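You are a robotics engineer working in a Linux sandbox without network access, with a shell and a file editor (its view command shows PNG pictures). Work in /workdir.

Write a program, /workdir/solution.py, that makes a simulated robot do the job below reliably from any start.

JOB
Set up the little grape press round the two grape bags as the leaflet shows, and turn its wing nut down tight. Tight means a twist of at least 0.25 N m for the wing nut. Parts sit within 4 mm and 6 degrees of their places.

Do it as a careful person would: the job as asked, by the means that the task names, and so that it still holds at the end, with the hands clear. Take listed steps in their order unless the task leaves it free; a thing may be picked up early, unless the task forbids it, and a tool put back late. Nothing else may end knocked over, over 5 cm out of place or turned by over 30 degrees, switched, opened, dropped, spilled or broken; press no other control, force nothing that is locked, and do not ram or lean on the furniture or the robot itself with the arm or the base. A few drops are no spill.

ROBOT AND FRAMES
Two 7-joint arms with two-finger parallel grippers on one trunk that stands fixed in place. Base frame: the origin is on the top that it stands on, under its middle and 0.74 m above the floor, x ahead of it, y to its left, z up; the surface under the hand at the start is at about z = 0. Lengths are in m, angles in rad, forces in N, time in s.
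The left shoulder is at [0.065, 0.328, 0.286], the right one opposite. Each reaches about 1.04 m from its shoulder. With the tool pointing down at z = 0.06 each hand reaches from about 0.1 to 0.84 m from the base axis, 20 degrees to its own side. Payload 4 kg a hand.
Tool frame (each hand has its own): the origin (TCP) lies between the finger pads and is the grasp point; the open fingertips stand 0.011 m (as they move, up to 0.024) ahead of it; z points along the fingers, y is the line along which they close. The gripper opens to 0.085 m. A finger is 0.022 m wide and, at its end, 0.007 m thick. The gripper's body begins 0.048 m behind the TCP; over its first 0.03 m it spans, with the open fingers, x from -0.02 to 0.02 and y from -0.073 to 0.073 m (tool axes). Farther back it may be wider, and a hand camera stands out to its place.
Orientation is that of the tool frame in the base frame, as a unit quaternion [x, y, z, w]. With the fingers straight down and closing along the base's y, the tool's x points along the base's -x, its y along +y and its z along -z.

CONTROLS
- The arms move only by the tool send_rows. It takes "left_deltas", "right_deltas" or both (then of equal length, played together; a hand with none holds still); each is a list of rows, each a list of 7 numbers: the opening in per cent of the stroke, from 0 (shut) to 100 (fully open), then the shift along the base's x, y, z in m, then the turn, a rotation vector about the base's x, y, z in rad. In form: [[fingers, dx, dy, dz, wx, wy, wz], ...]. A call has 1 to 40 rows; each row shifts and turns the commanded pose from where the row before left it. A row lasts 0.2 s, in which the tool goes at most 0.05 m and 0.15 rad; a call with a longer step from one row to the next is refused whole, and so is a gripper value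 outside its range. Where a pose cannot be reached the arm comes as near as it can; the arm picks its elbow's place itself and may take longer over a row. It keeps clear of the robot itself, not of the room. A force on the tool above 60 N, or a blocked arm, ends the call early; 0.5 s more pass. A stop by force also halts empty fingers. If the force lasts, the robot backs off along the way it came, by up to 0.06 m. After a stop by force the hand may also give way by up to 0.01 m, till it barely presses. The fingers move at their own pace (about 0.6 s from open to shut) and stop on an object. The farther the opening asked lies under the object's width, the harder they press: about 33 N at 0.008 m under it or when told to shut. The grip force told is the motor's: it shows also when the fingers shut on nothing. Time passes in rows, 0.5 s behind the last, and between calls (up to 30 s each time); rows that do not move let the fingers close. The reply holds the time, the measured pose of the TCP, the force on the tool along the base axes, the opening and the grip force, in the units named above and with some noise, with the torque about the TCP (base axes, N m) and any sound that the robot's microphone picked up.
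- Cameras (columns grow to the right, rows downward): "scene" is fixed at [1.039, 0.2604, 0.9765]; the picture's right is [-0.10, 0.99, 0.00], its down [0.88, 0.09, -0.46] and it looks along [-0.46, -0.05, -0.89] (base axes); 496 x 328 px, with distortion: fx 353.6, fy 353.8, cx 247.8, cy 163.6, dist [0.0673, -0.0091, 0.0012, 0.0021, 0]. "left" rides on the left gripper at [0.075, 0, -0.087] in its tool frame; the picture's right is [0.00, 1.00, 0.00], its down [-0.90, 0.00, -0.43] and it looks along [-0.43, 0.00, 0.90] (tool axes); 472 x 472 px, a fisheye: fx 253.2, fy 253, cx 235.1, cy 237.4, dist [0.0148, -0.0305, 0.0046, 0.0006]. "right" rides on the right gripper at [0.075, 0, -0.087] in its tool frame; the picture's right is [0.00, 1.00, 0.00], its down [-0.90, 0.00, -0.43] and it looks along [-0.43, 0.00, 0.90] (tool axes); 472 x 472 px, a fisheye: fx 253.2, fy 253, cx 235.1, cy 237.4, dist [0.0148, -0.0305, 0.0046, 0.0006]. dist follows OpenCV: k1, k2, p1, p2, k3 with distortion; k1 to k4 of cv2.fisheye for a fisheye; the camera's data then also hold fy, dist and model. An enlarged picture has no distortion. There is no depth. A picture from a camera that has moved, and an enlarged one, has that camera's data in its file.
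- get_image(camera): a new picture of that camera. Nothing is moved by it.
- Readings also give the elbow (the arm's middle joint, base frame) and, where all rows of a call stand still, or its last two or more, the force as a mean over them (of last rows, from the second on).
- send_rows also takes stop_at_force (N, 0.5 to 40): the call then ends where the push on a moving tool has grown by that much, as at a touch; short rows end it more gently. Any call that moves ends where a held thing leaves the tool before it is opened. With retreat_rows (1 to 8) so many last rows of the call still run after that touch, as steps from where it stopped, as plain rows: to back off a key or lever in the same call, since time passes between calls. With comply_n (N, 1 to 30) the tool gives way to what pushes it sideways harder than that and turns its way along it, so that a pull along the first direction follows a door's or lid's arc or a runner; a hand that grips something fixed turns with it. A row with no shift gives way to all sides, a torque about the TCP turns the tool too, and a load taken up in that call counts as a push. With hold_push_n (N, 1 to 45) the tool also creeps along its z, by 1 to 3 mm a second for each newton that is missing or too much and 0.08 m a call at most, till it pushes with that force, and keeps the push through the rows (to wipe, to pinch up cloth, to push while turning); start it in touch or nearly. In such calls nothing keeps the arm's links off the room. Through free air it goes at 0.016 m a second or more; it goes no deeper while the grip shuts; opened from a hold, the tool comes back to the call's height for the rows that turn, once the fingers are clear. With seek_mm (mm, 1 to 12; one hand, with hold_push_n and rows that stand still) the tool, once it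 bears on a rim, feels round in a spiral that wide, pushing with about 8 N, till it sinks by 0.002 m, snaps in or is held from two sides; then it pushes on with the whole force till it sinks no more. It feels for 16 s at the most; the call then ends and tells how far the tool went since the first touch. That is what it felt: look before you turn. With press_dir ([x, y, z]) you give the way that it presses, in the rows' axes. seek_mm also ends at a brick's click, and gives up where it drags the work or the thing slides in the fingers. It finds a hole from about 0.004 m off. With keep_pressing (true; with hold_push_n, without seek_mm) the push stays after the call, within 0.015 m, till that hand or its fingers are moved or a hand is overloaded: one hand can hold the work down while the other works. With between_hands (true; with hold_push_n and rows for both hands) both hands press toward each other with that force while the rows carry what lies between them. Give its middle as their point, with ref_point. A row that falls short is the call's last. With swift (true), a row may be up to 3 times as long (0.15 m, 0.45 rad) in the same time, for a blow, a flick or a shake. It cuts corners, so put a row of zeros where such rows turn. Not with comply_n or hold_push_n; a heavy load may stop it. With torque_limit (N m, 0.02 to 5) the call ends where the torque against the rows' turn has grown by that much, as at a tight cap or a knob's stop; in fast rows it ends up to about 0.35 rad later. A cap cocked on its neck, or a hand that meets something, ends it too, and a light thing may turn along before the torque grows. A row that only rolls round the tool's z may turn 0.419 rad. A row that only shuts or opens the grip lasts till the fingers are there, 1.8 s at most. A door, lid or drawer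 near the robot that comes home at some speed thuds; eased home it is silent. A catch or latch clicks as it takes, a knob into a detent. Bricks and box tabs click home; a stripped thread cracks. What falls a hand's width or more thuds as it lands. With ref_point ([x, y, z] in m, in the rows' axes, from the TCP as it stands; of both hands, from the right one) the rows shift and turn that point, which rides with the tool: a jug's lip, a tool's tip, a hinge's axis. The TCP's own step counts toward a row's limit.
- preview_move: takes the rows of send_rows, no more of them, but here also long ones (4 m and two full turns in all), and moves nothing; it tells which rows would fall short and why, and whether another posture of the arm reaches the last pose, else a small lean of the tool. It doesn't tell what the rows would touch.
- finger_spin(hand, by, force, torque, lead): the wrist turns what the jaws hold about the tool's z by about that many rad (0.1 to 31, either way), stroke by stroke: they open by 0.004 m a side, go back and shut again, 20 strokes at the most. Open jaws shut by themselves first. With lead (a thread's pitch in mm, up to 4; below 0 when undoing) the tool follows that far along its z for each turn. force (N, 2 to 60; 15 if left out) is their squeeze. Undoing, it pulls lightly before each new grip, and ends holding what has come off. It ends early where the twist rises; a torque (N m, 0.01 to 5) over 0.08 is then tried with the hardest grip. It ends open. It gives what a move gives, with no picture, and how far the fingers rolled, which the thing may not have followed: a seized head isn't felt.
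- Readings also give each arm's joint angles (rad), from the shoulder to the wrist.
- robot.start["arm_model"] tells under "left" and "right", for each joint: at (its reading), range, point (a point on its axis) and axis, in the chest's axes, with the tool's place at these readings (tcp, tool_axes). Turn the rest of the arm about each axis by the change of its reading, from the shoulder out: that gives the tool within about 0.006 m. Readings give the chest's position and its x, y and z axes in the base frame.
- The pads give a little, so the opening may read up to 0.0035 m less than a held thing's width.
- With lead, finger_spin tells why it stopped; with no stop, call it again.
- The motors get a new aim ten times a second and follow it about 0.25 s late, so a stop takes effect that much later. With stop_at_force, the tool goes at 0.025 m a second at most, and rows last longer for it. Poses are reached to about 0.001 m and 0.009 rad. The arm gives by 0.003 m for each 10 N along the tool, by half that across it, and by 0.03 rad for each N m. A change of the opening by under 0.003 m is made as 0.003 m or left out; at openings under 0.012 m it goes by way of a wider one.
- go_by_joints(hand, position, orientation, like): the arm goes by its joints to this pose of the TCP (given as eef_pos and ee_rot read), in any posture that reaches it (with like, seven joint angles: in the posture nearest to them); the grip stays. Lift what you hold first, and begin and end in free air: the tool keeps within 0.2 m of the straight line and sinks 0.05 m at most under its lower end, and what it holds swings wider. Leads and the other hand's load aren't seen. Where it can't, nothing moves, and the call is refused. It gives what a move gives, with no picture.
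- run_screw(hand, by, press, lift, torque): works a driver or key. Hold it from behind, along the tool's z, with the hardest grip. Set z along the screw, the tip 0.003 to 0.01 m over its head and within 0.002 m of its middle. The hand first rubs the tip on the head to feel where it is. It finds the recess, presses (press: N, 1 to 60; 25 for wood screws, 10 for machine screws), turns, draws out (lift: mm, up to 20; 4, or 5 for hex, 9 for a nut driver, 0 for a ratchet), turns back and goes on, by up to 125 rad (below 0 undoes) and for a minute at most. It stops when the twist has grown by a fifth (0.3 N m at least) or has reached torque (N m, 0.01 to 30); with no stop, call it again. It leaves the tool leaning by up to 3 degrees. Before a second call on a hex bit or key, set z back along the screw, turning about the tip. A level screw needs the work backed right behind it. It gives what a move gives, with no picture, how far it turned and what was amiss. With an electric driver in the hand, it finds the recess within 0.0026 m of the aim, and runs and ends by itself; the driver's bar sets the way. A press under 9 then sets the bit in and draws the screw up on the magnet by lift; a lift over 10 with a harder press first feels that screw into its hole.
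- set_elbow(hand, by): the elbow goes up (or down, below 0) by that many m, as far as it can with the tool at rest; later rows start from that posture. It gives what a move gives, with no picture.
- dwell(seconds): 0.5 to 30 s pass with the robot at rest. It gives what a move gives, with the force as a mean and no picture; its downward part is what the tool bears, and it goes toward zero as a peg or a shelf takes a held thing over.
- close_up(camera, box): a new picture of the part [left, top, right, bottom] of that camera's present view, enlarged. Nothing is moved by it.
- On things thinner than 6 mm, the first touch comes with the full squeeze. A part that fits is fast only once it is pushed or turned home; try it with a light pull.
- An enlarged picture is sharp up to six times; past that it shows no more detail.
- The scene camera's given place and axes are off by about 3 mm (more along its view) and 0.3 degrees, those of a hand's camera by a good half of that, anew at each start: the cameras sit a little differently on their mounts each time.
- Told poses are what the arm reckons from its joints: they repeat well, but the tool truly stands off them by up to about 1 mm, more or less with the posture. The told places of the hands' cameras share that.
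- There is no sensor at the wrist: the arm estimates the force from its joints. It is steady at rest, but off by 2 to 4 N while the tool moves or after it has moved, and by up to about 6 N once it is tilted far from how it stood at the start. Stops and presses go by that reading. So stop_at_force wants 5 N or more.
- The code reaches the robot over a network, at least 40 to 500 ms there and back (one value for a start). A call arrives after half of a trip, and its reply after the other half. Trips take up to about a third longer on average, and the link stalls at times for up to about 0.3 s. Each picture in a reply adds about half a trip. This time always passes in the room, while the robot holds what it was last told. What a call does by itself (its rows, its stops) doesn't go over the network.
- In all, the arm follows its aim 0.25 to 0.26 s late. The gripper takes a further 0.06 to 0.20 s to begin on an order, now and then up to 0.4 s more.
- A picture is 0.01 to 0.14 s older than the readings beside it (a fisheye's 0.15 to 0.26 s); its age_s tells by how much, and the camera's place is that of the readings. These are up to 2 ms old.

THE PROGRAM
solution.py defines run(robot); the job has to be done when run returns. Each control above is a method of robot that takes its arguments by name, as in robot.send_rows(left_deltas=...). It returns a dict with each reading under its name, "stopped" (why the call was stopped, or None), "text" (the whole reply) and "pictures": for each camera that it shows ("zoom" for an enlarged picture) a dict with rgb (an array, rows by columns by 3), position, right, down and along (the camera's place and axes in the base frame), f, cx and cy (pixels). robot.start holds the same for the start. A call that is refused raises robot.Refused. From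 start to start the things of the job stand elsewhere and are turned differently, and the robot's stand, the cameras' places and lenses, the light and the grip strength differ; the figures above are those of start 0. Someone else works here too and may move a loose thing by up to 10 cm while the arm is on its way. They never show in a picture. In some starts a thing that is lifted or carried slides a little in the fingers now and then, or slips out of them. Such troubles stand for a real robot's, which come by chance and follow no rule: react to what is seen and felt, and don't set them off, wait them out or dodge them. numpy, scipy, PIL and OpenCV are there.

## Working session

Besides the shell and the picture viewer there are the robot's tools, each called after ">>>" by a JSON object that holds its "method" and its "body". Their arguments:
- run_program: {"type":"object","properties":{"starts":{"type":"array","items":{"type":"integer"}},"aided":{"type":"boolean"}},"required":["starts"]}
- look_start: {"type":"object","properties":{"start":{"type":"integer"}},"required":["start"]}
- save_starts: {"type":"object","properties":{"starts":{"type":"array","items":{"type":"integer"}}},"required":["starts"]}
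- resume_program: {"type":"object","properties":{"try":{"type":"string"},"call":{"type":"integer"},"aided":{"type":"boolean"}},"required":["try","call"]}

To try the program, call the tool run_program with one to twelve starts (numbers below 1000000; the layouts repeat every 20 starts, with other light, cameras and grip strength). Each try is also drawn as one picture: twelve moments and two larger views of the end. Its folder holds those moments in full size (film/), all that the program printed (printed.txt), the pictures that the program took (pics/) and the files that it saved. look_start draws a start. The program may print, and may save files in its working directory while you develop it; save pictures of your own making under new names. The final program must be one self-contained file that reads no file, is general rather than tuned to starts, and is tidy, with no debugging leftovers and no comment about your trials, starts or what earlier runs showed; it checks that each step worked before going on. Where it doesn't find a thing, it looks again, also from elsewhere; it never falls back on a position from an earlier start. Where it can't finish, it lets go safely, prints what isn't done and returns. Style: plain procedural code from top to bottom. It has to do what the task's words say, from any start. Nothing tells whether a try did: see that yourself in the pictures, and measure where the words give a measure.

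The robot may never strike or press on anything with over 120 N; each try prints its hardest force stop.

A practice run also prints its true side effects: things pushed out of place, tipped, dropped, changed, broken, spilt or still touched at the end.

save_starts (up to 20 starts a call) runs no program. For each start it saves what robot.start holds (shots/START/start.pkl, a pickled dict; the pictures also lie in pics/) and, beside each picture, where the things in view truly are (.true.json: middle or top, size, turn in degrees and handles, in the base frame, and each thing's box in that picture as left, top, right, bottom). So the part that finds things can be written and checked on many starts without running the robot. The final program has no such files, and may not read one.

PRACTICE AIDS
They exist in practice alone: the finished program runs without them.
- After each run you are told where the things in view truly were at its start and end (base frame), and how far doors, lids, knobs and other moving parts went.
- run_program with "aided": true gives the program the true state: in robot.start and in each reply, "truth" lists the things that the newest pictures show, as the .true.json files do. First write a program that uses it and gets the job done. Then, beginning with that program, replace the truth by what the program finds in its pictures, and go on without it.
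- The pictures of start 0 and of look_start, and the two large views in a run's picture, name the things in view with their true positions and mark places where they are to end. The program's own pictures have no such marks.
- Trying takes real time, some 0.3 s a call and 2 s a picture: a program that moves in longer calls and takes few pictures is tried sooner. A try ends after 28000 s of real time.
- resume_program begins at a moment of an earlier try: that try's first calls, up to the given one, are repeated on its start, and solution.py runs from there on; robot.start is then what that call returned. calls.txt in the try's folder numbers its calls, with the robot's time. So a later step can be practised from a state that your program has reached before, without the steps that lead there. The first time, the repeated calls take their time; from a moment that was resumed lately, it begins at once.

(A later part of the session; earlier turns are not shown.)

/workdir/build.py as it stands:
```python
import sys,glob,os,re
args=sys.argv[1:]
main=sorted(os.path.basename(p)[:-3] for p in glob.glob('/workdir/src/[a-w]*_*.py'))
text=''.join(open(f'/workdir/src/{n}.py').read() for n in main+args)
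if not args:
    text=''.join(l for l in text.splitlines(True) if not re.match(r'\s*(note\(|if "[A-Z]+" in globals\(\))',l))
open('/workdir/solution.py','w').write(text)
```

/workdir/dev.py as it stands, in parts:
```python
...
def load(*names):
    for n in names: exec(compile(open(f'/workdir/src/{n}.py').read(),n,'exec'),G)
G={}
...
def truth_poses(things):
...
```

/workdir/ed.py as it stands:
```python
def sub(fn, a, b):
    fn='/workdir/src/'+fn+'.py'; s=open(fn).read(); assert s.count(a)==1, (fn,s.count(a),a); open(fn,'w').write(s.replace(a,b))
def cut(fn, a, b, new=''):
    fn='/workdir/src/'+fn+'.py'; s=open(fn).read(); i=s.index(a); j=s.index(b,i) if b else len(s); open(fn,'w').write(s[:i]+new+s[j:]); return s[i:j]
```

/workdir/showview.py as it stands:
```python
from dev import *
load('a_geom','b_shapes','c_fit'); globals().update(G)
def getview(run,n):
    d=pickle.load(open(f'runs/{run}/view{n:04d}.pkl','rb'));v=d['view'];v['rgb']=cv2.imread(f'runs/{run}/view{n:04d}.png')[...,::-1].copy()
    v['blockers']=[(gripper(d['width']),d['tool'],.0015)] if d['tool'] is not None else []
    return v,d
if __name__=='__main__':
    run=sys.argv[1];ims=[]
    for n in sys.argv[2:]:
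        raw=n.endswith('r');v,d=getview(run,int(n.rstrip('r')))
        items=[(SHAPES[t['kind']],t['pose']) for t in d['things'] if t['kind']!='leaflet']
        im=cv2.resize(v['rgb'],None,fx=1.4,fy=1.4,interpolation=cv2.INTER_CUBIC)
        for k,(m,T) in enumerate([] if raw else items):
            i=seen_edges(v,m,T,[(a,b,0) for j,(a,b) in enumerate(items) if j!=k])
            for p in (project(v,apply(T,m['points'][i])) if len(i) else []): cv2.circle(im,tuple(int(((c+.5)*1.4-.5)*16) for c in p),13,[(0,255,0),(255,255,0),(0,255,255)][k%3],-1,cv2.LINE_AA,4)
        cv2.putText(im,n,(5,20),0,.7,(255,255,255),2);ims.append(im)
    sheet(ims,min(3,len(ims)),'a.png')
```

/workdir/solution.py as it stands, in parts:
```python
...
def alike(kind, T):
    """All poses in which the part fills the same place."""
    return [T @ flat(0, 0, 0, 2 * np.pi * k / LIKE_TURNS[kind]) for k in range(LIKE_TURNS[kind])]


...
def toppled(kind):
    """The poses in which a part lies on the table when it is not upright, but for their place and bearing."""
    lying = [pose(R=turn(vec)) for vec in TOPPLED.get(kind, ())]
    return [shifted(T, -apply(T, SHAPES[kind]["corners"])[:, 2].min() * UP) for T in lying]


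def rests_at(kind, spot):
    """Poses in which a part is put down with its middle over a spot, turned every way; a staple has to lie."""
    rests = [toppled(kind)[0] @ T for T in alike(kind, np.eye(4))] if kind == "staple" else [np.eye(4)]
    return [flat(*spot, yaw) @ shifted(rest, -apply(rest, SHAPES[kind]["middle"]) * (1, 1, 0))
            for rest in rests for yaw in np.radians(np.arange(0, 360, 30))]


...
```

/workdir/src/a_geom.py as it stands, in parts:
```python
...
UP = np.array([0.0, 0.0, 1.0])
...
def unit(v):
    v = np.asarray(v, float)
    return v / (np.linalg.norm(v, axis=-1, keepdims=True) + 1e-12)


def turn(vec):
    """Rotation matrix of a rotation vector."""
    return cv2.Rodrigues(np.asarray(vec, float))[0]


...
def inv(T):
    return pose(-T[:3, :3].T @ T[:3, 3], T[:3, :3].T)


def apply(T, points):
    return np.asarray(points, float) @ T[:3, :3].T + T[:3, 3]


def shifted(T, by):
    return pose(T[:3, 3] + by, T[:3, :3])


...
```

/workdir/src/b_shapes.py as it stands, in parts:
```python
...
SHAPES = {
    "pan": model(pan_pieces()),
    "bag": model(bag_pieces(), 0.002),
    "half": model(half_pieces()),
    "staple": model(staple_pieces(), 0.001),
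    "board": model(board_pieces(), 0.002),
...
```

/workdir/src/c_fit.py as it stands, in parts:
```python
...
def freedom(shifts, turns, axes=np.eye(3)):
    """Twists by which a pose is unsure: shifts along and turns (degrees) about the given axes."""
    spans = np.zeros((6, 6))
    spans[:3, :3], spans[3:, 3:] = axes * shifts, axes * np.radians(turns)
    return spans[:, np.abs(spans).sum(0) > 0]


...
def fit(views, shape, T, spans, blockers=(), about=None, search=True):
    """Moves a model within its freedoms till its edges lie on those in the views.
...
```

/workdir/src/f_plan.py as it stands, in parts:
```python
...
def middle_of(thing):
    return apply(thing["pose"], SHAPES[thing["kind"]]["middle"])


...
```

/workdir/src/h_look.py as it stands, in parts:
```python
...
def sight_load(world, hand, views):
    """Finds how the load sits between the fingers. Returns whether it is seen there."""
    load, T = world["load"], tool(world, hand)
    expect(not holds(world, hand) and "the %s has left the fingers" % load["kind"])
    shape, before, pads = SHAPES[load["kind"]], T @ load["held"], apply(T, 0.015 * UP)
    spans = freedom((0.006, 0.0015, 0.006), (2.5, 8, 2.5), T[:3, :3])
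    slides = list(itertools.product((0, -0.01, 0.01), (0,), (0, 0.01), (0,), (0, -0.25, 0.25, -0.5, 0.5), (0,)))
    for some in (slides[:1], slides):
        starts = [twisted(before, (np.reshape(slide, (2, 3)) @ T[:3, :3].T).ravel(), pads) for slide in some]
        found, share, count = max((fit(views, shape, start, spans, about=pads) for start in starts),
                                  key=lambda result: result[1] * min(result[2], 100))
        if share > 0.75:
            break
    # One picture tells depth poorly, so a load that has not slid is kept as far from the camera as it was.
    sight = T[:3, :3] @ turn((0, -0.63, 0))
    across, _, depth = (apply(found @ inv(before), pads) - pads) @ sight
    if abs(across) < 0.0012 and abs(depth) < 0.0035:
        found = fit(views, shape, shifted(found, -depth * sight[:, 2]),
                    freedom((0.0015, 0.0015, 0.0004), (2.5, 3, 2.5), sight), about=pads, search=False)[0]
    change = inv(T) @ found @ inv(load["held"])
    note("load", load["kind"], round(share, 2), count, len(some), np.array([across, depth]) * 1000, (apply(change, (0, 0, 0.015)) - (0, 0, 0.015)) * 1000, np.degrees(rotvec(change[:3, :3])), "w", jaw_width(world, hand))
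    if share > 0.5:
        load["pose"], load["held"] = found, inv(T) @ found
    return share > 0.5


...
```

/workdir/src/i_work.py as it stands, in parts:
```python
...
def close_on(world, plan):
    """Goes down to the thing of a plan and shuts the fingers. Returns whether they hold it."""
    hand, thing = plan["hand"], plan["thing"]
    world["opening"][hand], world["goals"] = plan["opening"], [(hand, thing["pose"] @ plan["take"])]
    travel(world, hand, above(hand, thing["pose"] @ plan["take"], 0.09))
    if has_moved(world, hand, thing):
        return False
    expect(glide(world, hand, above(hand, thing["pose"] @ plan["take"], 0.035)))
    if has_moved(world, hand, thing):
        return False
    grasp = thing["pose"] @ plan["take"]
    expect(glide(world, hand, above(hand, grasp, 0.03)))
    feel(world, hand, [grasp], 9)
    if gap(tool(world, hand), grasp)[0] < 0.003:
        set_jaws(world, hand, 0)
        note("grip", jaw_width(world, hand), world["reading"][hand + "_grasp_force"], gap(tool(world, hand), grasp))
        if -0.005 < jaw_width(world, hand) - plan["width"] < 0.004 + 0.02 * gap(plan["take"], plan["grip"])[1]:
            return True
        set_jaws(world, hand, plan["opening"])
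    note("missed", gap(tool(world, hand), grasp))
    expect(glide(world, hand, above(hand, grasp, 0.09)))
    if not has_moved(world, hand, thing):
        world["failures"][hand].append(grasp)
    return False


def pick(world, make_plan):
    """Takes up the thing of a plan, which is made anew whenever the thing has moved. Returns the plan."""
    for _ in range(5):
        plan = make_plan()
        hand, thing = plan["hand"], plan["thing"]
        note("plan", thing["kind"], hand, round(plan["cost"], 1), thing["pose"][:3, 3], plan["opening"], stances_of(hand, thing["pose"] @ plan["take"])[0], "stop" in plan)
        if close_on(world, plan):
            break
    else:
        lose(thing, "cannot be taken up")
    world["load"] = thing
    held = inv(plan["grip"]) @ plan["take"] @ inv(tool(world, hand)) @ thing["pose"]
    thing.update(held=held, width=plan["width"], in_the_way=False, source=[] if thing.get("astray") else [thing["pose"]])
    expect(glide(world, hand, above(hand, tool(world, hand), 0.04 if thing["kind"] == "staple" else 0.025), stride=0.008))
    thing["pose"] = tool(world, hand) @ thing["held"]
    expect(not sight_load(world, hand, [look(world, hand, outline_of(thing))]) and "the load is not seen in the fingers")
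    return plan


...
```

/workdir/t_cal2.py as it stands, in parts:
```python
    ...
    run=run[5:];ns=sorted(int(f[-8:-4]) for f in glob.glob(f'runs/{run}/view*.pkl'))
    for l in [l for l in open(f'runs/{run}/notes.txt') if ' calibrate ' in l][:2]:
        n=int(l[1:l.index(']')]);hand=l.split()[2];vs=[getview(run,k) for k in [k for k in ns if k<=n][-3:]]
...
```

```bash
cd /workdir && python t_err.py runs/026_start* | sed -E 's/(bag|hal|sta|pla|nut)\([^)]*\) ?//g; s/runs.026_start//'; for r in 66 67 68 72 74; do echo == $r; grep -E " (check|plan) " runs/026_start$r/notes.txt | awk '{if($2=="plan")printf "\n%s %s %s %s %s ",$1,$3,$4,$5,$NF; else {$1="";$2="";$3=""; printf "%s",$0}}' | grep -E "board|block|staple|half" | cut -c1-130; done
```

```text
65 boa(-0.5,-1.2,0|1) boa(0.5,1.4,0|1) blo(-0.6,2.2,0|1) blo(-0.9,-1.8,0|1) blo(1.4,-1.3,0|0) blo(0.5,-0.6,0|1) 
66 boa(-0.5,-1.1,-0|-1) boa(0.7,-0.1,-0|0) blo(-1.4,-1.6,-0|0) blo(-0.4,-2.6,-0|1) blo(-3.4,-0.7,-1|-1) blo(-1.4,-0.7,-0|-1) 
67 boa(0.0,-2.0,0|0) boa(-1.4,-0.1,0|0) blo(0.7,-3.7,0|-1) blo(-0.2,0.5,0|-1) blo(-0.1,0.5,0|-1) blo(-0.2,-0.6,0|-1) 
68 boa(-0.8,-0.5,0|0) boa(0.6,1.5,0|0) blo(0.2,1.1,0|1) blo(-0.5,2.6,0|1) blo(-0.1,0.8,0|0) blo(1.2,1.6,0|1) 
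70 boa(0.8,-0.5,0|-1) boa(-1.4,-0.6,0|0) blo(1.2,0.5,0|0) blo(-0.3,-0.3,0|-1) blo(0.7,0.1,0|0) blo(1.5,-1.4,0|-1) 
71 boa(0.7,-2.6,0|0) boa(-0.3,-0.6,0|0) blo(1.2,-2.9,0|1) blo(0.5,-0.4,0|0) blo(0.7,-0.6,0|0) blo(2.4,0.2,0|0) 
72 boa(-1.0,-0.1,0|2) boa(1.0,0.9,0|0) blo(-0.0,-0.6,0|2) blo(1.0,-2.6,0|0) blo(0.0,-0.6,0|1) blo(4.0,0.4,0|1) 
74 boa(0.1,-0.7,0|0) boa(0.9,0.7,-0|-1) blo(0.4,0.6,0|0) blo(0.8,-2.0,0|-1) blo(-1.4,-1.0,0|0) blo(2.4,1.0,0|0) 
75 boa(-0.4,-0.0,0|2) boa(0.0,-0.2,0|1) blo(1.5,-2.0,0|0) blo(-0.7,-0.1,0|0) blo(0.8,0.5,0|1) blo(-0.1,-0.6,0|0) 
77 boa(0.4,-0.0,0|1) boa(0.6,1.9,0|0) blo(0.5,1.4,0|1) blo(0.6,-1.6,0|2) blo(2.5,0.5,0|1) blo(-0.5,1.4,0|1) 
== 66
[78] half left 1.0 False    0.9 911 [-0.151, -0.527, -1.711] [0.043, 0.426, -0.231]
[98] half left 1.0 False    0.89 1009 [-0.767, 0.329, -1.419] [0.214, -0.416, -0.4]
[117] staple left 0.7 False    1.0 144 [-0.994, -1.415, 0.166] [-0.197, -0.333, 2.631]
[136] staple left 0.9 False    0.97 144 [-0.767, 0.192, -0.69] [0.465, -0.013, 1.277]
[155] board left 2.6 False    1.0 201 [1.013, 0.457, -0.311] [-0.709, 0.685, 0.198]
[174] board right 2.7 False    0.95 215 [-1.116, 0.756, 0.14] [-0.526, 0.257, -0.619]
[197] block left 2.7 False    0.99 112 [-0.327, 0.748, 0.28] [0.005, 0.016, 0.35]
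[219] block left 4.4 False    0.93 134 [-1.033, 3.6, 0.009] [0.019, -0.014, 0.019]
[239] block left 8.4 True 
[254] block left 4.3 False    0.94 141 [-0.885, 2.416, -0.166] [-0.07, -0.216, 0.317]
[273] block left 1.5 False    0.92 145 [3.019, 0.05, 0.116] [-0.054, -0.451, 0.491]
[292] block left 1.5 False    0.94 145 [1.702, -0.323, 0.181] [0.046, 0.236, 0.509]
== 67
[75] half left 1.0 False    0.86 1052 [0.357, 0.629, -1.19] [0.221, -0.547, 1.105]
[97] half right 2.0 False    0.88 880 [0.379, -0.202, -1.558] [-0.155, 0.662, 0.331]
[118] staple left 0.9 False    1.0 146 [1.114, 0.815, -0.099] [-0.214, -0.364, 0.824]
[138] staple right 1.4 False    1.0 96 [-0.553, 0.992, 0.121] [-0.075, -0.413, -1.014]
[159] board right 4.3 False    0.92 244 [-0.239, -0.53, -0.684] [-0.953, 0.315, 0.192]
[179] board left 7.7 False    0.95 198 [0.875, -1.66, -0.329] [-0.373, 0.067, 0.822]
[201] block left 3.6 False    0.94 138 [3.429, 0.107, -0.327] [0.036, 0.211, -0.939]
[220] block left 6.6 False    0.9 144 [-0.187, 0.608, -0.356] [-0.097, 0.539, -0.612]
[239] block left 3.6 False 
[243] block left 3.6 False    0.98 135 [4.775, 0.205, -0.233] [-0.029, -0.147, -0.018]
[262] block left 7.0 True 
[277] block left 2.7 False    0.96 137 [3.678, 0.777, -0.23] [0.116, -0.252, -0.307]
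[296] block left 1.8 False    0.99 145 [0.146, 0.097, -0.041] [0.092, 0.253, -0.071]
[316] block left 2.9 False    0.92 145 [1.413, -3.538, -0.467] [0.126, -0.478, -0.569]
[336] block right 1.5 False    0.96 112 [-0.488, 0.48, 0.409] [0.018, -0.057, -0.342]
== 68
[79] half right 1.0 False    0.86 939 [0.638, -0.074, -1.511] [-0.036, -0.572, 0.133]
[100] half left 1.3 False    0.86 980 [0.538, -0.684, -1.481] [-0.004, 0.764, -0.274]
[121] staple right 0.4 False    1.0 146 [0.606, -1.062, -0.24] [-0.494, 0.119, 0.703]
[149] staple left 0.7 False 
[153] staple left 0.7 False 
[155] staple left 0.7 False    0.92 144 [1.805, -0.078, 0.525] [0.153, 0.58, 1.043]
[174] board left 4.3 False    0.92 202 [1.197, -1.454, 0.258] [-0.281, -0.618, -0.607]
[193] board left 4.3 False 
[197] board left 4.3 False    0.94 187 [2.41, -2.535, 0.4] [-0.168, 0.412, -0.745]
[228] board right 7.3 False    0.96 202 [1.908, -0.985, 0.705] [-0.376, 0.16, -0.736]
[249] block left 4.1 False    0.93 145 [-0.599, -0.531, 0.197] [0.063, 0.127, 0.454]
[269] block left 4.4 False    0.93 137 [1.766, 2.369, -0.152] [0.037, 0.225, -0.121]
[288] block left 1.5 False    0.99 112 [1.223, -0.843, 0.187] [0.007, 0.094, -0.184]
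[307] block left 9.7 True 
[322] block left 1.5 False    0.88 145 [2.787, -2.428, 0.746] [-0.063, 0.169, -0.071]
[341] block left 1.5 False    0.96 145 [2.036, -1.447, 0.342] [-0.04, -0.732, -0.241]
== 72
[79] half left 1.0 False    0.83 902 [0.187, -0.049, -2.294] [-0.102, 0.589, -0.043]
[99] half left 1.5 False    0.79 969 [-0.52, -1.06, -1.019] [-0.03, 0.761, 0.23]
[118] staple left 0.4 False    0.96 146 [-0.052, -0.469, 0.569] [0.562, -0.225, 0.707]
[137] staple left 0.8 False    0.94 142 [-1.193, -0.399, -0.054] [0.174, -0.031, -0.37]
[156] board right 2.6 False    0.9 251 [-0.347, -0.554, 0.104] [-0.611, -0.031, 0.235]
[178] board left 4.3 False    0.92 213 [-0.772, -1.022, 0.496] [-0.217, -0.044, 0.141]
[200] block right 2.6 False    0.89 141 [-4.264, 0.297, -0.087] [-0.216, -0.023, -0.277]
[221] block right 6.7 False    0.91 141 [-3.312, -1.704, 0.088] [0.147, 0.182, 0.257]
[240] block left 6.2 False    0.87 135 [2.763, -0.008, 0.438] [0.144, 0.059, -1.121]
[261] block left 3.7 False    0.86 137 [1.665, 0.5, 0.011] [-0.019, -0.036, 1.996]
[280] block left 1.5 False    0.92 145 [-0.104, 2.965, 0.493] [0.198, 0.181, -0.206]
[299] block left 1.6 False    0.83 145 [0.834, -2.788, 0.701] [0.107, -0.197, -0.485]
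== 74
[77] half left 1.0 False    0.89 1011 [0.39, -0.165, -1.589] [0.303, -0.316, 0.101]
[99] half left 1.0 False    0.92 919 [0.114, 0.036, -1.649] [0.203, -0.387, -0.565]
[118] staple left 0.6 False    0.97 88 [0.37, -0.351, 0.182] [0.008, -0.149, -0.355]
[137] staple left 0.6 False    1.0 146 [0.549, -0.744, 0.53] [0.107, 0.234, -0.374]
[156] board left 2.6 False    0.98 250 [0.534, 0.018, -0.553] [-1.039, 0.109, -0.773]
[175] board left 4.4 False    0.97 196 [-0.443, -0.765, 0.148] [-0.529, 0.555, -0.924]
[195] block left 3.5 False    0.96 139 [1.91, -2.525, -0.343] [-0.084, 0.196, -1.966]
[214] block left 4.4 False    0.91 139 [1.844, -3.016, -0.136] [0.15, 0.622, -0.282]
[233] block left 10.4 True 
[248] block left 4.4 False    0.9 145 [0.316, -0.536, 0.202] [-0.165, 0.431, -0.074]
[267] block left 1.5 False    0.99 145 [1.284, 1.346, -0.351] [0.074, -0.544, 0.155]
[287] block left 3.5 False    0.99 145 [2.943, 1.477, -0.377] [-0.123, -0.501, 0.1]
[306] block left 1.5 False    0.94 145 [-1.567, -2.284, -0.005] [-0.063, 0.232, -0.518]
```

```bash
cd /workdir && cat > t_blk.py <<'E'
from showview import *
load('d_find','e_reach','f_plan');globals().update(G)
import re
np.set_printoptions(precision=1,suppress=True,linewidth=200)
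KIND=sys.argv[1];rows=[]
def tru(d,kind,near):
    c=[apply(T,SHAPES[k]['middle']) for k,T,t in truth_poses(d['truth'] or []) if k==kind]
    c=[m for m in c if np.linalg.norm(m-near)<.012]
    return c[0] if c else np.full(3,np.nan)
for run in sorted(sum([glob.glob('runs/'+p) for p in sys.argv[2:]],[])):
    run=run[5:];L=open(f'runs/{run}/notes.txt').read().split('\n');N=lambda l:int(l[1:l.index(']')]);loads=[]
    for i,l in enumerate(L):
        if f' plan {KIND}' in l: loads=[];plan=l
        if f'] load {KIND}' in l: loads.append(l)
        if ' lower ' in l: low=l
        if f' check {KIND}' in l and len(loads)>1:
            v0,d0=getview(run,N(loads[0]));v1,d1=getview(run,N(loads[-1]));v2,d2=getview(run,N(l))
            t0=d0['things'][d0['load'].index(True)];k=d1['load'].index(True);t1=d1['things'][k];t2=d2['things'][k]
            R=d1['tool'][:3,:3];ax=unit(R[:,0]*(1,1,0));H=np.array([ax,np.cross(UP,ax),UP])
            ax0=unit(d0['tool'][:3,0]*(1,1,0));H0=np.array([ax0,np.cross(UP,ax0),UP])
            e0=H0@(tru(d0,KIND,middle_of(t0))-middle_of(t0))*1000          # truth - kinematic guess after the pick
            ch=np.array(eval(re.findall(r'\[[^\]]*\]',loads[-1])[2]))
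            m1=middle_of(t1)+R@ch/1000
            e1=H@(tru(d1,KIND,m1)-m1)*1000                                 # truth - estimate at aim
            m2=middle_of(t2);e2=H@(tru(d2,KIND,m2)-m2)*1000                # truth - let-go pose
            pan=[T for kk,T,t in truth_poses(d2['truth']) if kk=='pan'][0];P=[t for t in d2['things'] if t['kind']=='pan'][0]['pose']
            ep=H@(pan[:3,3]-P[:3,3])*1000
            est=H@np.array(eval(re.findall(r'\[[^\]]*\]',l)[1]))
            tilt=np.degrees(np.arcsin(R[:,2]@ax));off=(d1['tool'][:3,3]-middle_of(t1))@ax*1000
            rows.append(np.r_[tilt,off,e0[[0,2]],e1,e2[:2],ep[:2],est[:2],est[:2]-(e2-ep)[:2]])
rows=np.array(rows);print('tilt off | pick x z | aim x y z | letgo x y | pan x y | check x y | check err x y')
if len(sys.argv)<5: print(rows[np.argsort(-np.abs(np.nan_to_num(rows[:,11])))[:14]])
print(len(rows),np.nanmean(rows,0));print(np.nanstd(rows,0))
E
python t_blk.py block '026_*'; python t_blk.py block '023_*' x y;  python t_blk.py board '026_*' x y
```

```text
tilt off | pick x z | aim x y z | letgo x y | pan x y | check x y | check err x y
[[-11.1  25.5   1.2  -0.4   3.9  -0.4   2.9   4.   -0.6   0.1   0.1   4.8  -0.1   0.9   0.6]
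 [-12.7  22.5   1.   -0.7   4.    0.7   3.3   4.8   0.6   1.2   1.    4.3  -0.4   0.6  -0. ]
 [-13.4  23.    1.5  -0.    3.4   0.7   2.4   3.6   0.6   0.5   0.3   3.7   0.6   0.6   0.3]
 [ -7.3  25.8  -0.6  -0.3  -0.3  -0.5  -0.3   0.3  -0.8   0.7  -1.5   3.7   0.3   4.1  -0.3]
 [-24.5  39.4  -0.5  -0.2   2.6  -0.9   1.8   2.3  -0.8  -0.4  -1.6   3.6   1.2   0.9   0.5]
 [-13.1  22.8   0.2  -0.7   3.   -0.1   2.9   3.1   1.    0.2   0.6   3.6   1.2   0.6   0.9]
 [-13.4  22.5   0.2  -0.1   3.1   0.1   2.5   3.5  -0.1   0.8  -0.2   3.5  -0.3   0.8  -0.4]
 [-11.5  26.1  -1.2  -0.2   2.5   0.4   1.7   2.8  -0.1   0.3   0.1   3.4  -0.    0.9   0.1]
 [ -3.9  24.   -0.9  -0.3   3.9   0.9   3.1   4.1   1.6   1.2   0.9   3.3   1.7   0.4   1. ]
 [ -4.6  31.    0.9  -0.8   2.9   0.3   1.9   3.3  -0.1  -0.2  -0.4   3.2  -0.6  -0.3  -0.9]
 [-12.4  22.8  -0.   -0.    3.2   0.7   3.6   2.9   0.5   1.1  -0.6   3.2   0.    1.4  -1.1]
 [ -5.4  27.7  -0.9  -0.3   2.7   0.5   1.6   3.1   0.8  -0.3   0.2   3.    0.1  -0.4  -0.4]
 [-11.5  25.4  -0.5  -0.3   3.1  -0.2   1.6   3.7  -0.3  -0.3  -1.4   3.    0.3  -1.   -0.7]
 [ -5.   26.6  -0.3  -0.2   2.9  -0.6   3.4   2.9  -0.3  -0.8  -0.7   3.    0.1  -0.7  -0.3]]
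49 [-3.3  9.8 -0.1 -0.3  1.3  0.   0.8  1.4  0.1  0.2 -0.4  1.7  0.2  0.5 -0.3]
[11.  24.9  0.8  0.5  1.7  0.5  1.8  1.9  0.6  0.7  0.7  1.7  0.6  1.   0.8]
tilt off | pick x z | aim x y z | letgo x y | pan x y | check x y | check err x y
28 [ 0.4  2.5 -0.3 -0.1 -0.   0.1 -0.7  0.   0.3 -0.5 -0.2  0.8  0.2  0.2 -0.3]
[ 8.8 24.   0.7  0.3  0.6  0.6  0.8  0.8  0.6  0.7  0.7  0.8  0.5  0.7  0.8]
tilt off | pick x z | aim x y z | letgo x y | pan x y | check x y | check err x y
21 [-1.9  2.7  0.  -0.2  0.5  0.2 -1.5  0.4  0.1  0.3 -0.4  0.8  0.2  0.7 -0.3]
[11.5 21.2  1.1  0.5  0.7  0.7  1.7  0.6  0.9  0.8  0.8  0.9  0.5  1.1  0.7]
```

```bash
cd /workdir && cat > t_slide.py <<'E'
from showview import *
load('d_find','e_reach','f_plan');globals().update(G)
import re,collections
np.set_printoptions(precision=1,suppress=True,linewidth=200)
D=collections.defaultdict(list)
for run in sorted(sum([glob.glob('runs/'+p) for p in sys.argv[1:]],[])):
    run=run[5:];L=open(f'runs/{run}/notes.txt').read().split('\n');N=lambda l:int(l[1:l.index(']')])
    for l in L:
        if ' plan ' in l: first=None
        if '] load ' in l:
            kind=l.split()[2];B=[np.array(eval(x)) for x in re.findall(r'\[[^\]]*\]',l)[1:]]
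            v,d=getview(run,N(l));t=d['things'][d['load'].index(True)];T=d['tool']
            c=[apply(X,SHAPES[k]['middle']) for k,X,_ in truth_poses(d['truth'] or []) if k==kind]
            c=[m for m in c if np.linalg.norm(m-middle_of(t))<.03]
            rel=apply(inv(T),c[0])*1000 if c else np.full(3,np.nan)
            if first is None: first=apply(inv(T),middle_of(t))*1000;D[kind].append(B[0])
            if np.abs(B[2]).max()>3 or abs(B[0][0])>1.5 or np.abs(rel-first).max()>3: print(run[-2:],N(l),kind,'seen',B[0],B[1],B[2],'true middle moved',rel-first,'down',-T[2,:3])
for k,v in D.items(): v=np.array(v);print(k,len(v),np.median(v,0),np.percentile(v[:,1],[5,95]),np.percentile(v[:,0],[5,95]))
E
python t_slide.py '026_*' | cut -c1-170;  python t_slide.py '023_*' | tail -7
```

```text
65 50 bag seen [-1.6  1.1] [-2.   0.4 -0. ] [ 0.2  1.5 -0. ] true middle moved [-1.8  0.1  1.1] down [-0.2 -0.   1. ]
65 171 board seen [-0.3  0.9] [-0.4 -0.3 -0.1] [-0.6  3.8 -0.2] true middle moved [ 0.5 -1.5  3.9] down [-0.1 -0.   1. ]
65 209 block seen [0.3 2.4] [ 0.6 -0.3  0.5] [-0.1 -3.2  0. ] true middle moved [-0.4  0.1  3. ] down [-0.2 -0.   1. ]
66 190 board seen [ 0.4 -0.6] [0.5 0.5 0.3] [ 1.7 -4.8  0.2] true middle moved [ 0.5 -0.9  3.9] down [ 0.1 -0.   1. ]
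67 194 board seen [1.2 0.6] [ 0.8 -0.4  0.7] [0.2 3.2 0.1] true middle moved [ 1.5 -0.8  3.2] down [ 0.3 -0.   1. ]
67 346 block seen [1.7 2.3] [ 0.  -0.8  2.8] [-0.2  1.7 -0.1] true middle moved [ 0.9 -0.6  1.1] down [-0.1 -0.   1. ]
68 215 board seen [1.6 0.1] [1.2 0.3 1. ] [  0.  -11.6   0.1] true middle moved [ 1.3 -0.9  9.5] down [ 0.2 -0.   1. ]
68 221 board seen [-0.6 -0.2] [-0.4 -0.4 -0.4] [-0.3  0.3  0. ] true middle moved [-1.5 -0.7 -3.3] down [ 0. -0.  1.]
68 239 board seen [-4.5 -0.1] [-3.6  0.2 -2.8] [ 0.4  8.3 -0. ] true middle moved [-3.7 -1.2  2.6] down [ 0.2 -0.   1. ]
68 242 board seen [4.1 4.4] [ 0.7 -0.3  6. ] [-0.4 -8.5  0.1] true middle moved [ 0.1 -1.1 11.8] down [ 0.3 -0.   0.9]
70 186 board seen [ 2.5 -2.2] [ 3.3  0.5 -0.2] [-1.4 -5.7 -1.6] true middle moved [-0.3  0.4  1.5] down [0.  0.2 1. ]
70 188 board seen [0.6 0.1] [0.5 0.1 0.4] [ 0.  -0.3 -0.3] true middle moved [-0.1  0.5  3.9] down [-0.1  0.   1. ]
70 262 block seen [0.3 1.6] [ 0.3 -0.2  0.4] [-0.1 -5.1  0.1] true middle moved [-0.2 -0.6  4.4] down [-0.1 -0.   1. ]
71 191 board seen [-0.6  1.4] [-0.9 -0.7 -0.5] [ 0.2  1.2 -0.2] true middle moved [-1.5 -0.1  3.4] down [-0.3  0.   1. ]
72 251 block seen [3.1 2.8] [ 0.9 -0.2  4.1] [0.  0.2 0.1] true middle moved [-0.1  0.4  2.9] down [ 0.4 -0.   0.9]
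72 254 block seen [-2.9  2.1] [-3.6 -0.2 -0.1] [0.  2.1 0. ] true middle moved [ 0.5 -0.1  4.2] down [ 0.4 -0.   0.9]
72 309 block seen [-1.8  4.9] [-4.3  0.4  2.9] [-0.   0.1  0.2] true middle moved [-2.9  0.2  0.7] down [0.1 0.  1. ]
72 313 block seen [-0.2  1.8] [-0.3  0.1 -0.1] [ 0.5 -0.8  0. ] true middle moved [-3.5  0.3  0.7] down [0.1 0.  1. ]
74 168 board seen [0.3 1.5] [-0.3 -0.1 -0. ] [-0.2  1.1  0. ] true middle moved [-0.1 -0.9  4.2] down [-0.2 -0.   1. ]
74 242 block seen [-1.7  1. ] [-2.   0.6 -0.2] [ 0.6 -3.6  1.2] true middle moved [-1.2  1.   1.4] down [ 0.5 -0.   0.9]
74 244 block seen [0.  1.4] [-0.3  0.1 -0.2] [ 0.6 -1.1 -0.1] true middle moved [-0.9  1.2  3.6] down [0.5 0.  0.9]
75 47 bag seen [0.5 2.3] [0.6 0.2 0.6] [ 0.1 -3.   0.3] true middle moved [ 0.5 -0.4  1.1] down [-0.2  0.   1. ]
75 93 half seen [0.4 3.5] [-1.7 -0.1  3.1] [0.9 4.6 1. ] true middle moved [-0.5  0.6 10.9] down [-0.3 -0.   0.9]
75 189 staple seen [-0.6  1.1] [-0.4  0.  -0.2] [-0.8 -0.1 -0.6] true middle moved [ 12.5  -2.5 -21. ] down [-0.5  0.1  0.9]
75 257 block seen [0.4 2. ] [ 0.2 -1.4  0.2] [-0.2  3.3 -0.2] true middle moved [-0.8  0.8  3.3] down [ 0.2 -0.   1. ]
bag 20 [-0.1  1.5] [0.8 2.2] [-0.4  0.7]
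half 20 [0.4 0.9] [0.4 1.9] [-0.   0.8]
staple 21 [-0.2  1.1] [0.5 2.7] [-0.7  0.3]
board 22 [0.4 1.7] [-0.1  2.6] [-0.2  0.9]
block 55 [0.4 2.7] [1.7 4.9] [-0.7  1. ]
plate 10 [0.1 1. ] [0.5 1.6] [-0.5  1. ]
nut 10 [-0.3  1.1] [0.4 1.6] [-0.4 -0. ]
bag 14 [-0.5 -0.5] [-0.8  2.1] [-0.8  7. ]
half 15 [-0.4 -0.4] [-1.3  1.1] [-0.8  0.5]
staple 14 [-0.6 -0.5] [-1.   0.5] [-0.9 -0.1]
board 14 [-0.4  0. ] [-0.5  0.5] [-1.2  0. ]
block 29 [-0.3  0.7] [-0.1  2.5] [-1.1  0.2]
plate 8 [-0.4 -1.2] [-1.8 -0.6] [-1.1 -0.2]
nut 7 [-0.6 -0.9] [-1.1 -0.3] [-0.7 -0.3]
```

```bash
cd /workdir && cat > t_load.py <<'E'
from showview import *
load('d_find','e_reach','f_plan','g_move','h_look');G['note']=lambda *a:None;globals().update(G)
import re,collections
np.set_printoptions(precision=1,suppress=True,linewidth=200)
D=collections.defaultdict(list)
G['holds']=lambda *a:True
for run in sorted(sum([glob.glob('runs/'+p) for p in sys.argv[1:]],[])):
    run=run[5:];L=open(f'runs/{run}/notes.txt').read().split('\n');N=lambda l:int(l[1:l.index(']')])
    for l in L:
        if ' plan ' in l: t=None
        if '] load ' in l:
            kind=l.split()[2];v,d=getview(run,N(l));T=d['tool'];first=t is None
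            t=t or d['things'][d['load'].index(True)]
            t.setdefault('depth_error',None)
            G['tool']=lambda *a:T;G['jaw_width']=lambda *a:d['width']
            G['sight_load']({'load':t},'left',[v])
            c=[apply(X,SHAPES[k]['middle']) for k,X,_ in truth_poses(d['truth'] or []) if k==kind]
            c=[m for m in c if np.linalg.norm(m-middle_of(t))<.012]
            if c and not first:
                ax=unit(T[:3,0]*(1,1,0));e=np.array([ax,np.cross(UP,ax),UP])@(c[0]-middle_of(t))*1000;D[kind].append(e)
                if np.hypot(*e[:2])>2.2: print(run[-2:],N(l),kind,e,end='; ')
print()
for k,v in D.items(): v=np.array(v);print(k,len(v),v.mean(0),v.std(0),np.hypot(v[:,0],v[:,1]).max().round(1))
E
python - <<'E'
from ed import *
cut('h_look','''    # One picture tells depth poorly''','''    change = inv(T) @ found''','''    # One picture tells depth poorly: the first after the grip shows by how much, and only a clear slide changes it.
    sight = T[:3, :3] @ turn((0, -0.63, 0))
    across, _, depth = (apply(found @ inv(before), pads) - pads) @ sight
    if load["depth_error"] is None:
        load["depth_error"] = np.clip(depth, -0.002, 0.006) if abs(across) < 0.002 else 0.0015
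    slid = abs(across) > 0.0015 or abs(depth - load["depth_error"]) > 0.004
    found = fit(views, shape, shifted(found, -(load["depth_error"] if slid else depth) * sight[:, 2]),
                freedom((0.0015, 0.0015, 0.0004), (2.5, 3, 2.5), sight), about=pads, search=False)[0]
''')
sub('i_work','''thing.update(held=held, width=plan["width"], in_the_way=False,''','''thing.update(held=held, width=plan["width"], depth_error=None, in_the_way=False,''')
E
time python t_load.py '026_*'
```

```text
bag 20 [-0.2  0.1 -0.5] [0.7 0.6 0.6] 1.7
half 20 [ 0.6 -0.1 -0.5] [0.8 0.6 2.6] 2.2
staple 21 [ 0.3  0.  -0.1] [0.7 0.4 0.5] 2.0
board 24 [ 0.3  0.3 -1.9] [0.7 0.6 2.4] 2.0
block 54 [-0.2  0.  -0.8] [0.8 0.6 1. ] 2.1
plate 10 [ 0.2 -0.3  0.1] [0.6 0.4 0.4] 1.2
nut 10 [-0.4  0.  -0.2] [0.4 0.5 0.4] 1.4
real	0m34.927s
user	1m7.376s
sys	0m1.828s
```

```bash
cd /workdir && grep -h SOUND runs/026_*/notes.txt | cut -d']' -f2- | sort | uniq -c | sort -rn | head -5 | cut -c1-200; python - <<'E'
from ed import *
sub('f_plan','''    rests = [toppled(kind)[0] @ T for T in alike(kind, np.eye(4))] if kind == "staple" else [np.eye(4)]
''','''    rests = [T for rest in toppled(kind) for T in alike(kind, rest)] if kind == "staple" else [np.eye(4)]
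''')
E
cat > lint.py <<'E'
import ast,re,sys
s=open('solution.py').read();t=ast.parse(s)
print('lines',s.count('\n'),'long',[i+1 for i,l in enumerate(s.split('\n')) if len(l)>120])
top=[n.name for n in t.body if isinstance(n,ast.FunctionDef)]+[x.id for n in t.body if isinstance(n,ast.Assign) for tt in n.targets for x in ast.walk(tt) if isinstance(x,ast.Name)]
loads={n.id for n in ast.walk(t) if isinstance(n,ast.Name) and isinstance(n.ctx,ast.Load)}
print('unused top',[n for n in top if n not in loads],'twice',{n for n in top if top.count(n)>1})
import builtins
known=set(top)|set(dir(builtins))|{'np','cv2','functools','itertools','Rotation','Slerp'}
for f in t.body:
    if isinstance(f,ast.FunctionDef):
        st={n.id for n in ast.walk(f) if isinstance(n,ast.Name) and isinstance(n.ctx,ast.Store)}|{a.arg for a in ast.walk(f) if isinstance(a,ast.arg)}|{g.name for g in ast.walk(f) if isinstance(g,(ast.FunctionDef,ast.ExceptHandler)) and g is not f and g.name}
        ld={n.id for n in ast.walk(f) if isinstance(n,ast.Name) and isinstance(n.ctx,ast.Load)}
        if st-ld-{'_'}: print(f.name,'unused',st-ld-{'_'})
        if ld-st-known: print(f.name,'UNDEFINED',ld-st-known)
        if st&set(top): print(f.name,'shadows',st&set(top))
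E
python build.py && python lint.py; awk 'length>120{print FILENAME": "$0}' src/[a-w]*_*.py | grep -v -E ': +(note\(|if "[A-Z]+" in globals)' | sed 's/^src.//'
```

```text
lines 1980 long [170, 176, 502, 575, 600, 722, 723, 811, 823, 825, 833, 894, 899, 946, 999, 1049, 1185, 1214, 1216, 1230, 1246, 1263, 1270, 1298, 1329, 1430, 1433, 1439, 1445, 1507, 1509, 1539, 1541, 1567, 1640, 1641, 1643, 1660, 1685, 1708, 1777, 1807, 1832, 1840, 1848, 1895, 1932, 1970, 1971]
unused top [] twice set()
link_piece shadows {'run'}
freedom shadows {'turns'}
coarse_search unused {'offsets'}
find_route shadows {'run'}
plan_move shadows {'play'}
sight_load unused {'change', 'count'}
sight_press unused {'count'}
edge_match shadows {'run'}
aim unused {'before', 'share', 'count'}
check_place unused {'count', 'target'}
b_shapes.py:     pieces = [prism(np.r_[outer, inner], np.repeat([0.044, 0.037], 50), np.repeat([0.0536, 0.0546], 50), "red", solid=False),
b_shapes.py:         pieces += [prism(rectangle(0.077, 0.083, -0.0048, 0.0048), FLOOR, 0.048, "red", flat(0, 0, 0, -side * south + a))
d_find.py:     codes = np.argmin([(((shades - mean) / spread) ** 2).sum(1) for mean, spread in np.float32(list(COLOURS.values()))], 0)
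d_find.py:         for label in np.flatnonzero(stats[1:, cv2.CC_STAT_AREA] * cell ** 2 > 0.02 * SHAPES[kind]["radius"] ** 2 + 1e-4):
d_find.py:     _, labels, stats, _ = cv2.connectedComponentsWithStats(cv2.morphologyEx(np.uint8(bare), cv2.MORPH_OPEN, np.ones((5, 5))))
e_reach.py:     line = np.concatenate([np.linspace(0.4 * elbow, elbow, 18, axis=1), np.linspace(elbow, stances[:, 1:3], 22, axis=1)], 1)
e_reach.py:     points = np.concatenate([np.insert(np.maximum(line - (0, 0.05), (0.1, -1)), 1, y, 2) for y in (-0.045, 0, 0.045)], 1)
e_reach.py:     return np.concatenate([np.linspace(a, b, int(np.abs(b - a) @ ((a[1] + b[1]) / 2 + 0.05, 1, 0, 0.3, 0.3, 0.1) / 0.01) + 3)
e_reach.py:     bowed = [straight + size * bow / (np.linalg.norm(run) + 0.1) for size in (0, 0.06, -0.06, 0.12, -0.12, 0.18, -0.18, 0.25, -0.25)]
e_reach.py:               for reach in (0.45, 0.3, 0.2, 0.17) for roll in sorted((0, 1.57, -1.57), key=lambda r: abs(r - a[5]) + abs(r - b[5]))]
e_reach.py:                 up, down = (raised(np.tile(s, (8, 1)), np.linspace(s[2], top[2], 8)) for s, top in ((a, way[0]), (b, way[-1])))
f_plan.py:         ends = [((0.0691 * np.cos(a), 0.0691 * np.sin(a), z), a, 0.0082, 2) for a in slats[[0, -1]] for z in (0.038, 0.046)]
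f_plan.py:         across = [((x, 0, z), np.pi / 2, 0.034, cost) for x, z, cost in ((0, 0.047, 0), (0.006, 0.038, 6), (-0.006, 0.038, 6))]
f_plan.py:     return min(headroom(ground, arm, 0.024).min(), headroom(posts, riding(poses, body[body[:, 2] < -0.06]), 0.024).min()) > 0.015
f_plan.py:     room = cv2.distanceTransform(bare * (ground[0] == 0), cv2.DIST_L2, 5) * ground["cell"] - SHAPES[thing["kind"]]["radius"]
f_plan.py:     plan = cheapest(plan_move(world, thing, targets, most_lean) for thing in loose if is_upright(thing) or kind == "staple")
h_look.py:              (("right", 0.2, 0.3, 1.5), ("right", 1.0, 0.5, -1.5), ("right", -0.6, 0.3, -1.5), ("left", -0.9, 0.42, 1.5),
h_look.py:         picture = robot.close_up(camera=camera, box=[int(v) for v in (*centre - half, *centre + half)])["pictures"]["zoom"]
h_look.py:     view = dict(picture, camera=camera, told=pose(picture["position"], axes), blockers=[(SHAPES["robot"], np.eye(4), 0)])
h_look.py:     return max((fit(views, SHAPES[thing["kind"]], T, spans, solids(near, 0.0005), **options) for T in starts or [thing["pose"]]),
h_look.py:         if (thing["score"] > (0.4 if thing["lost"] else 0.55) and sum(t["kind"] == thing["kind"] for t in chosen) < counts[thing["kind"]]
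h_look.py:     alike_in_colour = [t for t in world["things"] if colours & {piece["colour"] for piece in SHAPES[t["kind"]]["pieces"]}]
h_look.py:                       find_things(views[-1], wanted, tool(world, hand)[:3, 3], 0.45, 0.0025, solids(alike_in_colour, 0.004))]
h_look.py:         starts = [flat(*rough[:2, 3] + by, z, yaw_of(rough)) for by in circle(0.003, 3) for z in np.linspace(-0.015, 0.015, 7)]
h_look.py:         guesses += [t["pose"] for t in find_things(view, {thing["kind"]: UPRIGHT[thing["kind"]]}, middle_of(thing), 0.22,
hh_search.py:     rays = np.dstack([(np.moveaxis(np.mgrid[:rows, :cols][::-1], 0, 2) - (view["cx"], view["cy"])) / view["f"], np.ones((rows, cols))])
hh_search.py:     down, right = (2 * change @ CONTRAST / (image.mean(2, keepdims=True) + 25) for change in np.gradient(image, axis=(0, 1)))
hh_search.py:             cv2.polylines(unexplained, np.int32(np.rint(np.stack([project(view, points + s * runs) for s in (-1, 1)], 1))), False, 0, 4)
hh_search.py:     edges = [cv2.GaussianBlur(cv2.dilate(np.float32(s ** 2 / (s ** 2 + 0.07 ** 2)), disc), (0, 0), 0.6 * pixels) for s in strength]
hh_search.py:         tips = [tilt * np.array([np.cos(a), np.sin(a), 0]) for tilt in np.arange(0.28, np.pi / min(2, LIKE_ROLLS.get(kind, 1)), 0.28)
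hh_search.py:     return [turn(yaw * UP) @ turn(tip) for tip in tips for yaw in np.linspace(0, 2 * np.pi, 24 if all_of_them else 48, endpoint=False)]
hh_search.py:         for spread, all_clues, count in ((1, coarse, 40), (0.7, coarse, 30), (0.5, fine, 20), (0.35, fine, 12), (0.25, fine, 8)):
hh_search.py:                 twists = spread * random.normal(size=(150, 6)) * np.repeat([0.6 * step, 0.11], 3) * np.linspace(0, 1, 150)[:, None] ** 0.3
hh_search.py:     others = [t for t in world["things"] if t is not thing and not t.get("lost") and not (kind == "pan" and "step" in t)]
i_work.py:     thing.update(held=held, width=plan["width"], depth_error=None, in_the_way=False, source=[] if thing.get("astray") else [thing["pose"]])
i_work.py:     expect(glide(world, hand, above(hand, tool(world, hand), 0.04 if thing["kind"] == "staple" else 0.025), stride=0.008))
i_work.py:     expect(not sight_load(world, hand, [look(world, hand, outline_of(thing))]) and "the load is not seen in the fingers")
i_work.py:     eyes = np.concatenate([apply(t["pose"], EYE * [(1, 1, 1), (-1, 1, 1)]) for t in the_press(world) if t["kind"] == "half"])
i_work.py:             half["pose"], share, count = refit(world, views[1:], half, freedom((0.001, 0.001, 0.0005), (0, 0, 0.7)), search=False)
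i_work.py:         expect(glide(world, hand, shifted(tool(world, hand), rise - short * UP), shifted(goal, rise + aside), stride=0.008))
i_work.py:         rows = np.tile([0, 0, -stride * slowly * PITCH / (2 * np.pi), 0, 0, -stride], (min(40, int((roll_of(hand, T) + 1.6) / stride) + 1), 1))
j_job.py:     return sorted((t for t in world["things"] if t.get("astray") and near_press(world, t, 0)), key=lambda t: -middle_of(t)[2])
j_job.py:     options = [(T, drop) for _, place in free_places(world, step) for T in alike(kind, place) for drop in DROPS.get(kind, (0,))]
j_job.py:             plan = plan_part(world, loose, [(shifted(the_pan(world)["pose"] @ T, drop * UP), 200 * drop) for T, drop in options])
j_job.py:             if kind != "nut" and not thing.get("in_the_way") and sits(world, thing, place, 0.0032 + 0.0004 * world["redone"][step]):
j_job.py:         if thing["step"] > knocked or thing.get("lost") or not sits(world, thing, STEPS[thing["step"]][1][thing["seat"]], 0.0048):
j_job.py:         world["things"] = [t for t in world["things"] if t["kind"] in ("pan", "leaflet") or "step" in t or t.get("astray")]
j_job.py:     world = {"robot": robot, "reading": robot.start, "opening": dict.fromkeys(HANDS, STROKE), "busy": None, "load": None,
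j_job.py:              "goals": [], "failures": {hand: [] for hand in HANDS}, "mounts": dict.fromkeys(HANDS, np.eye(4)), "things": [],
```

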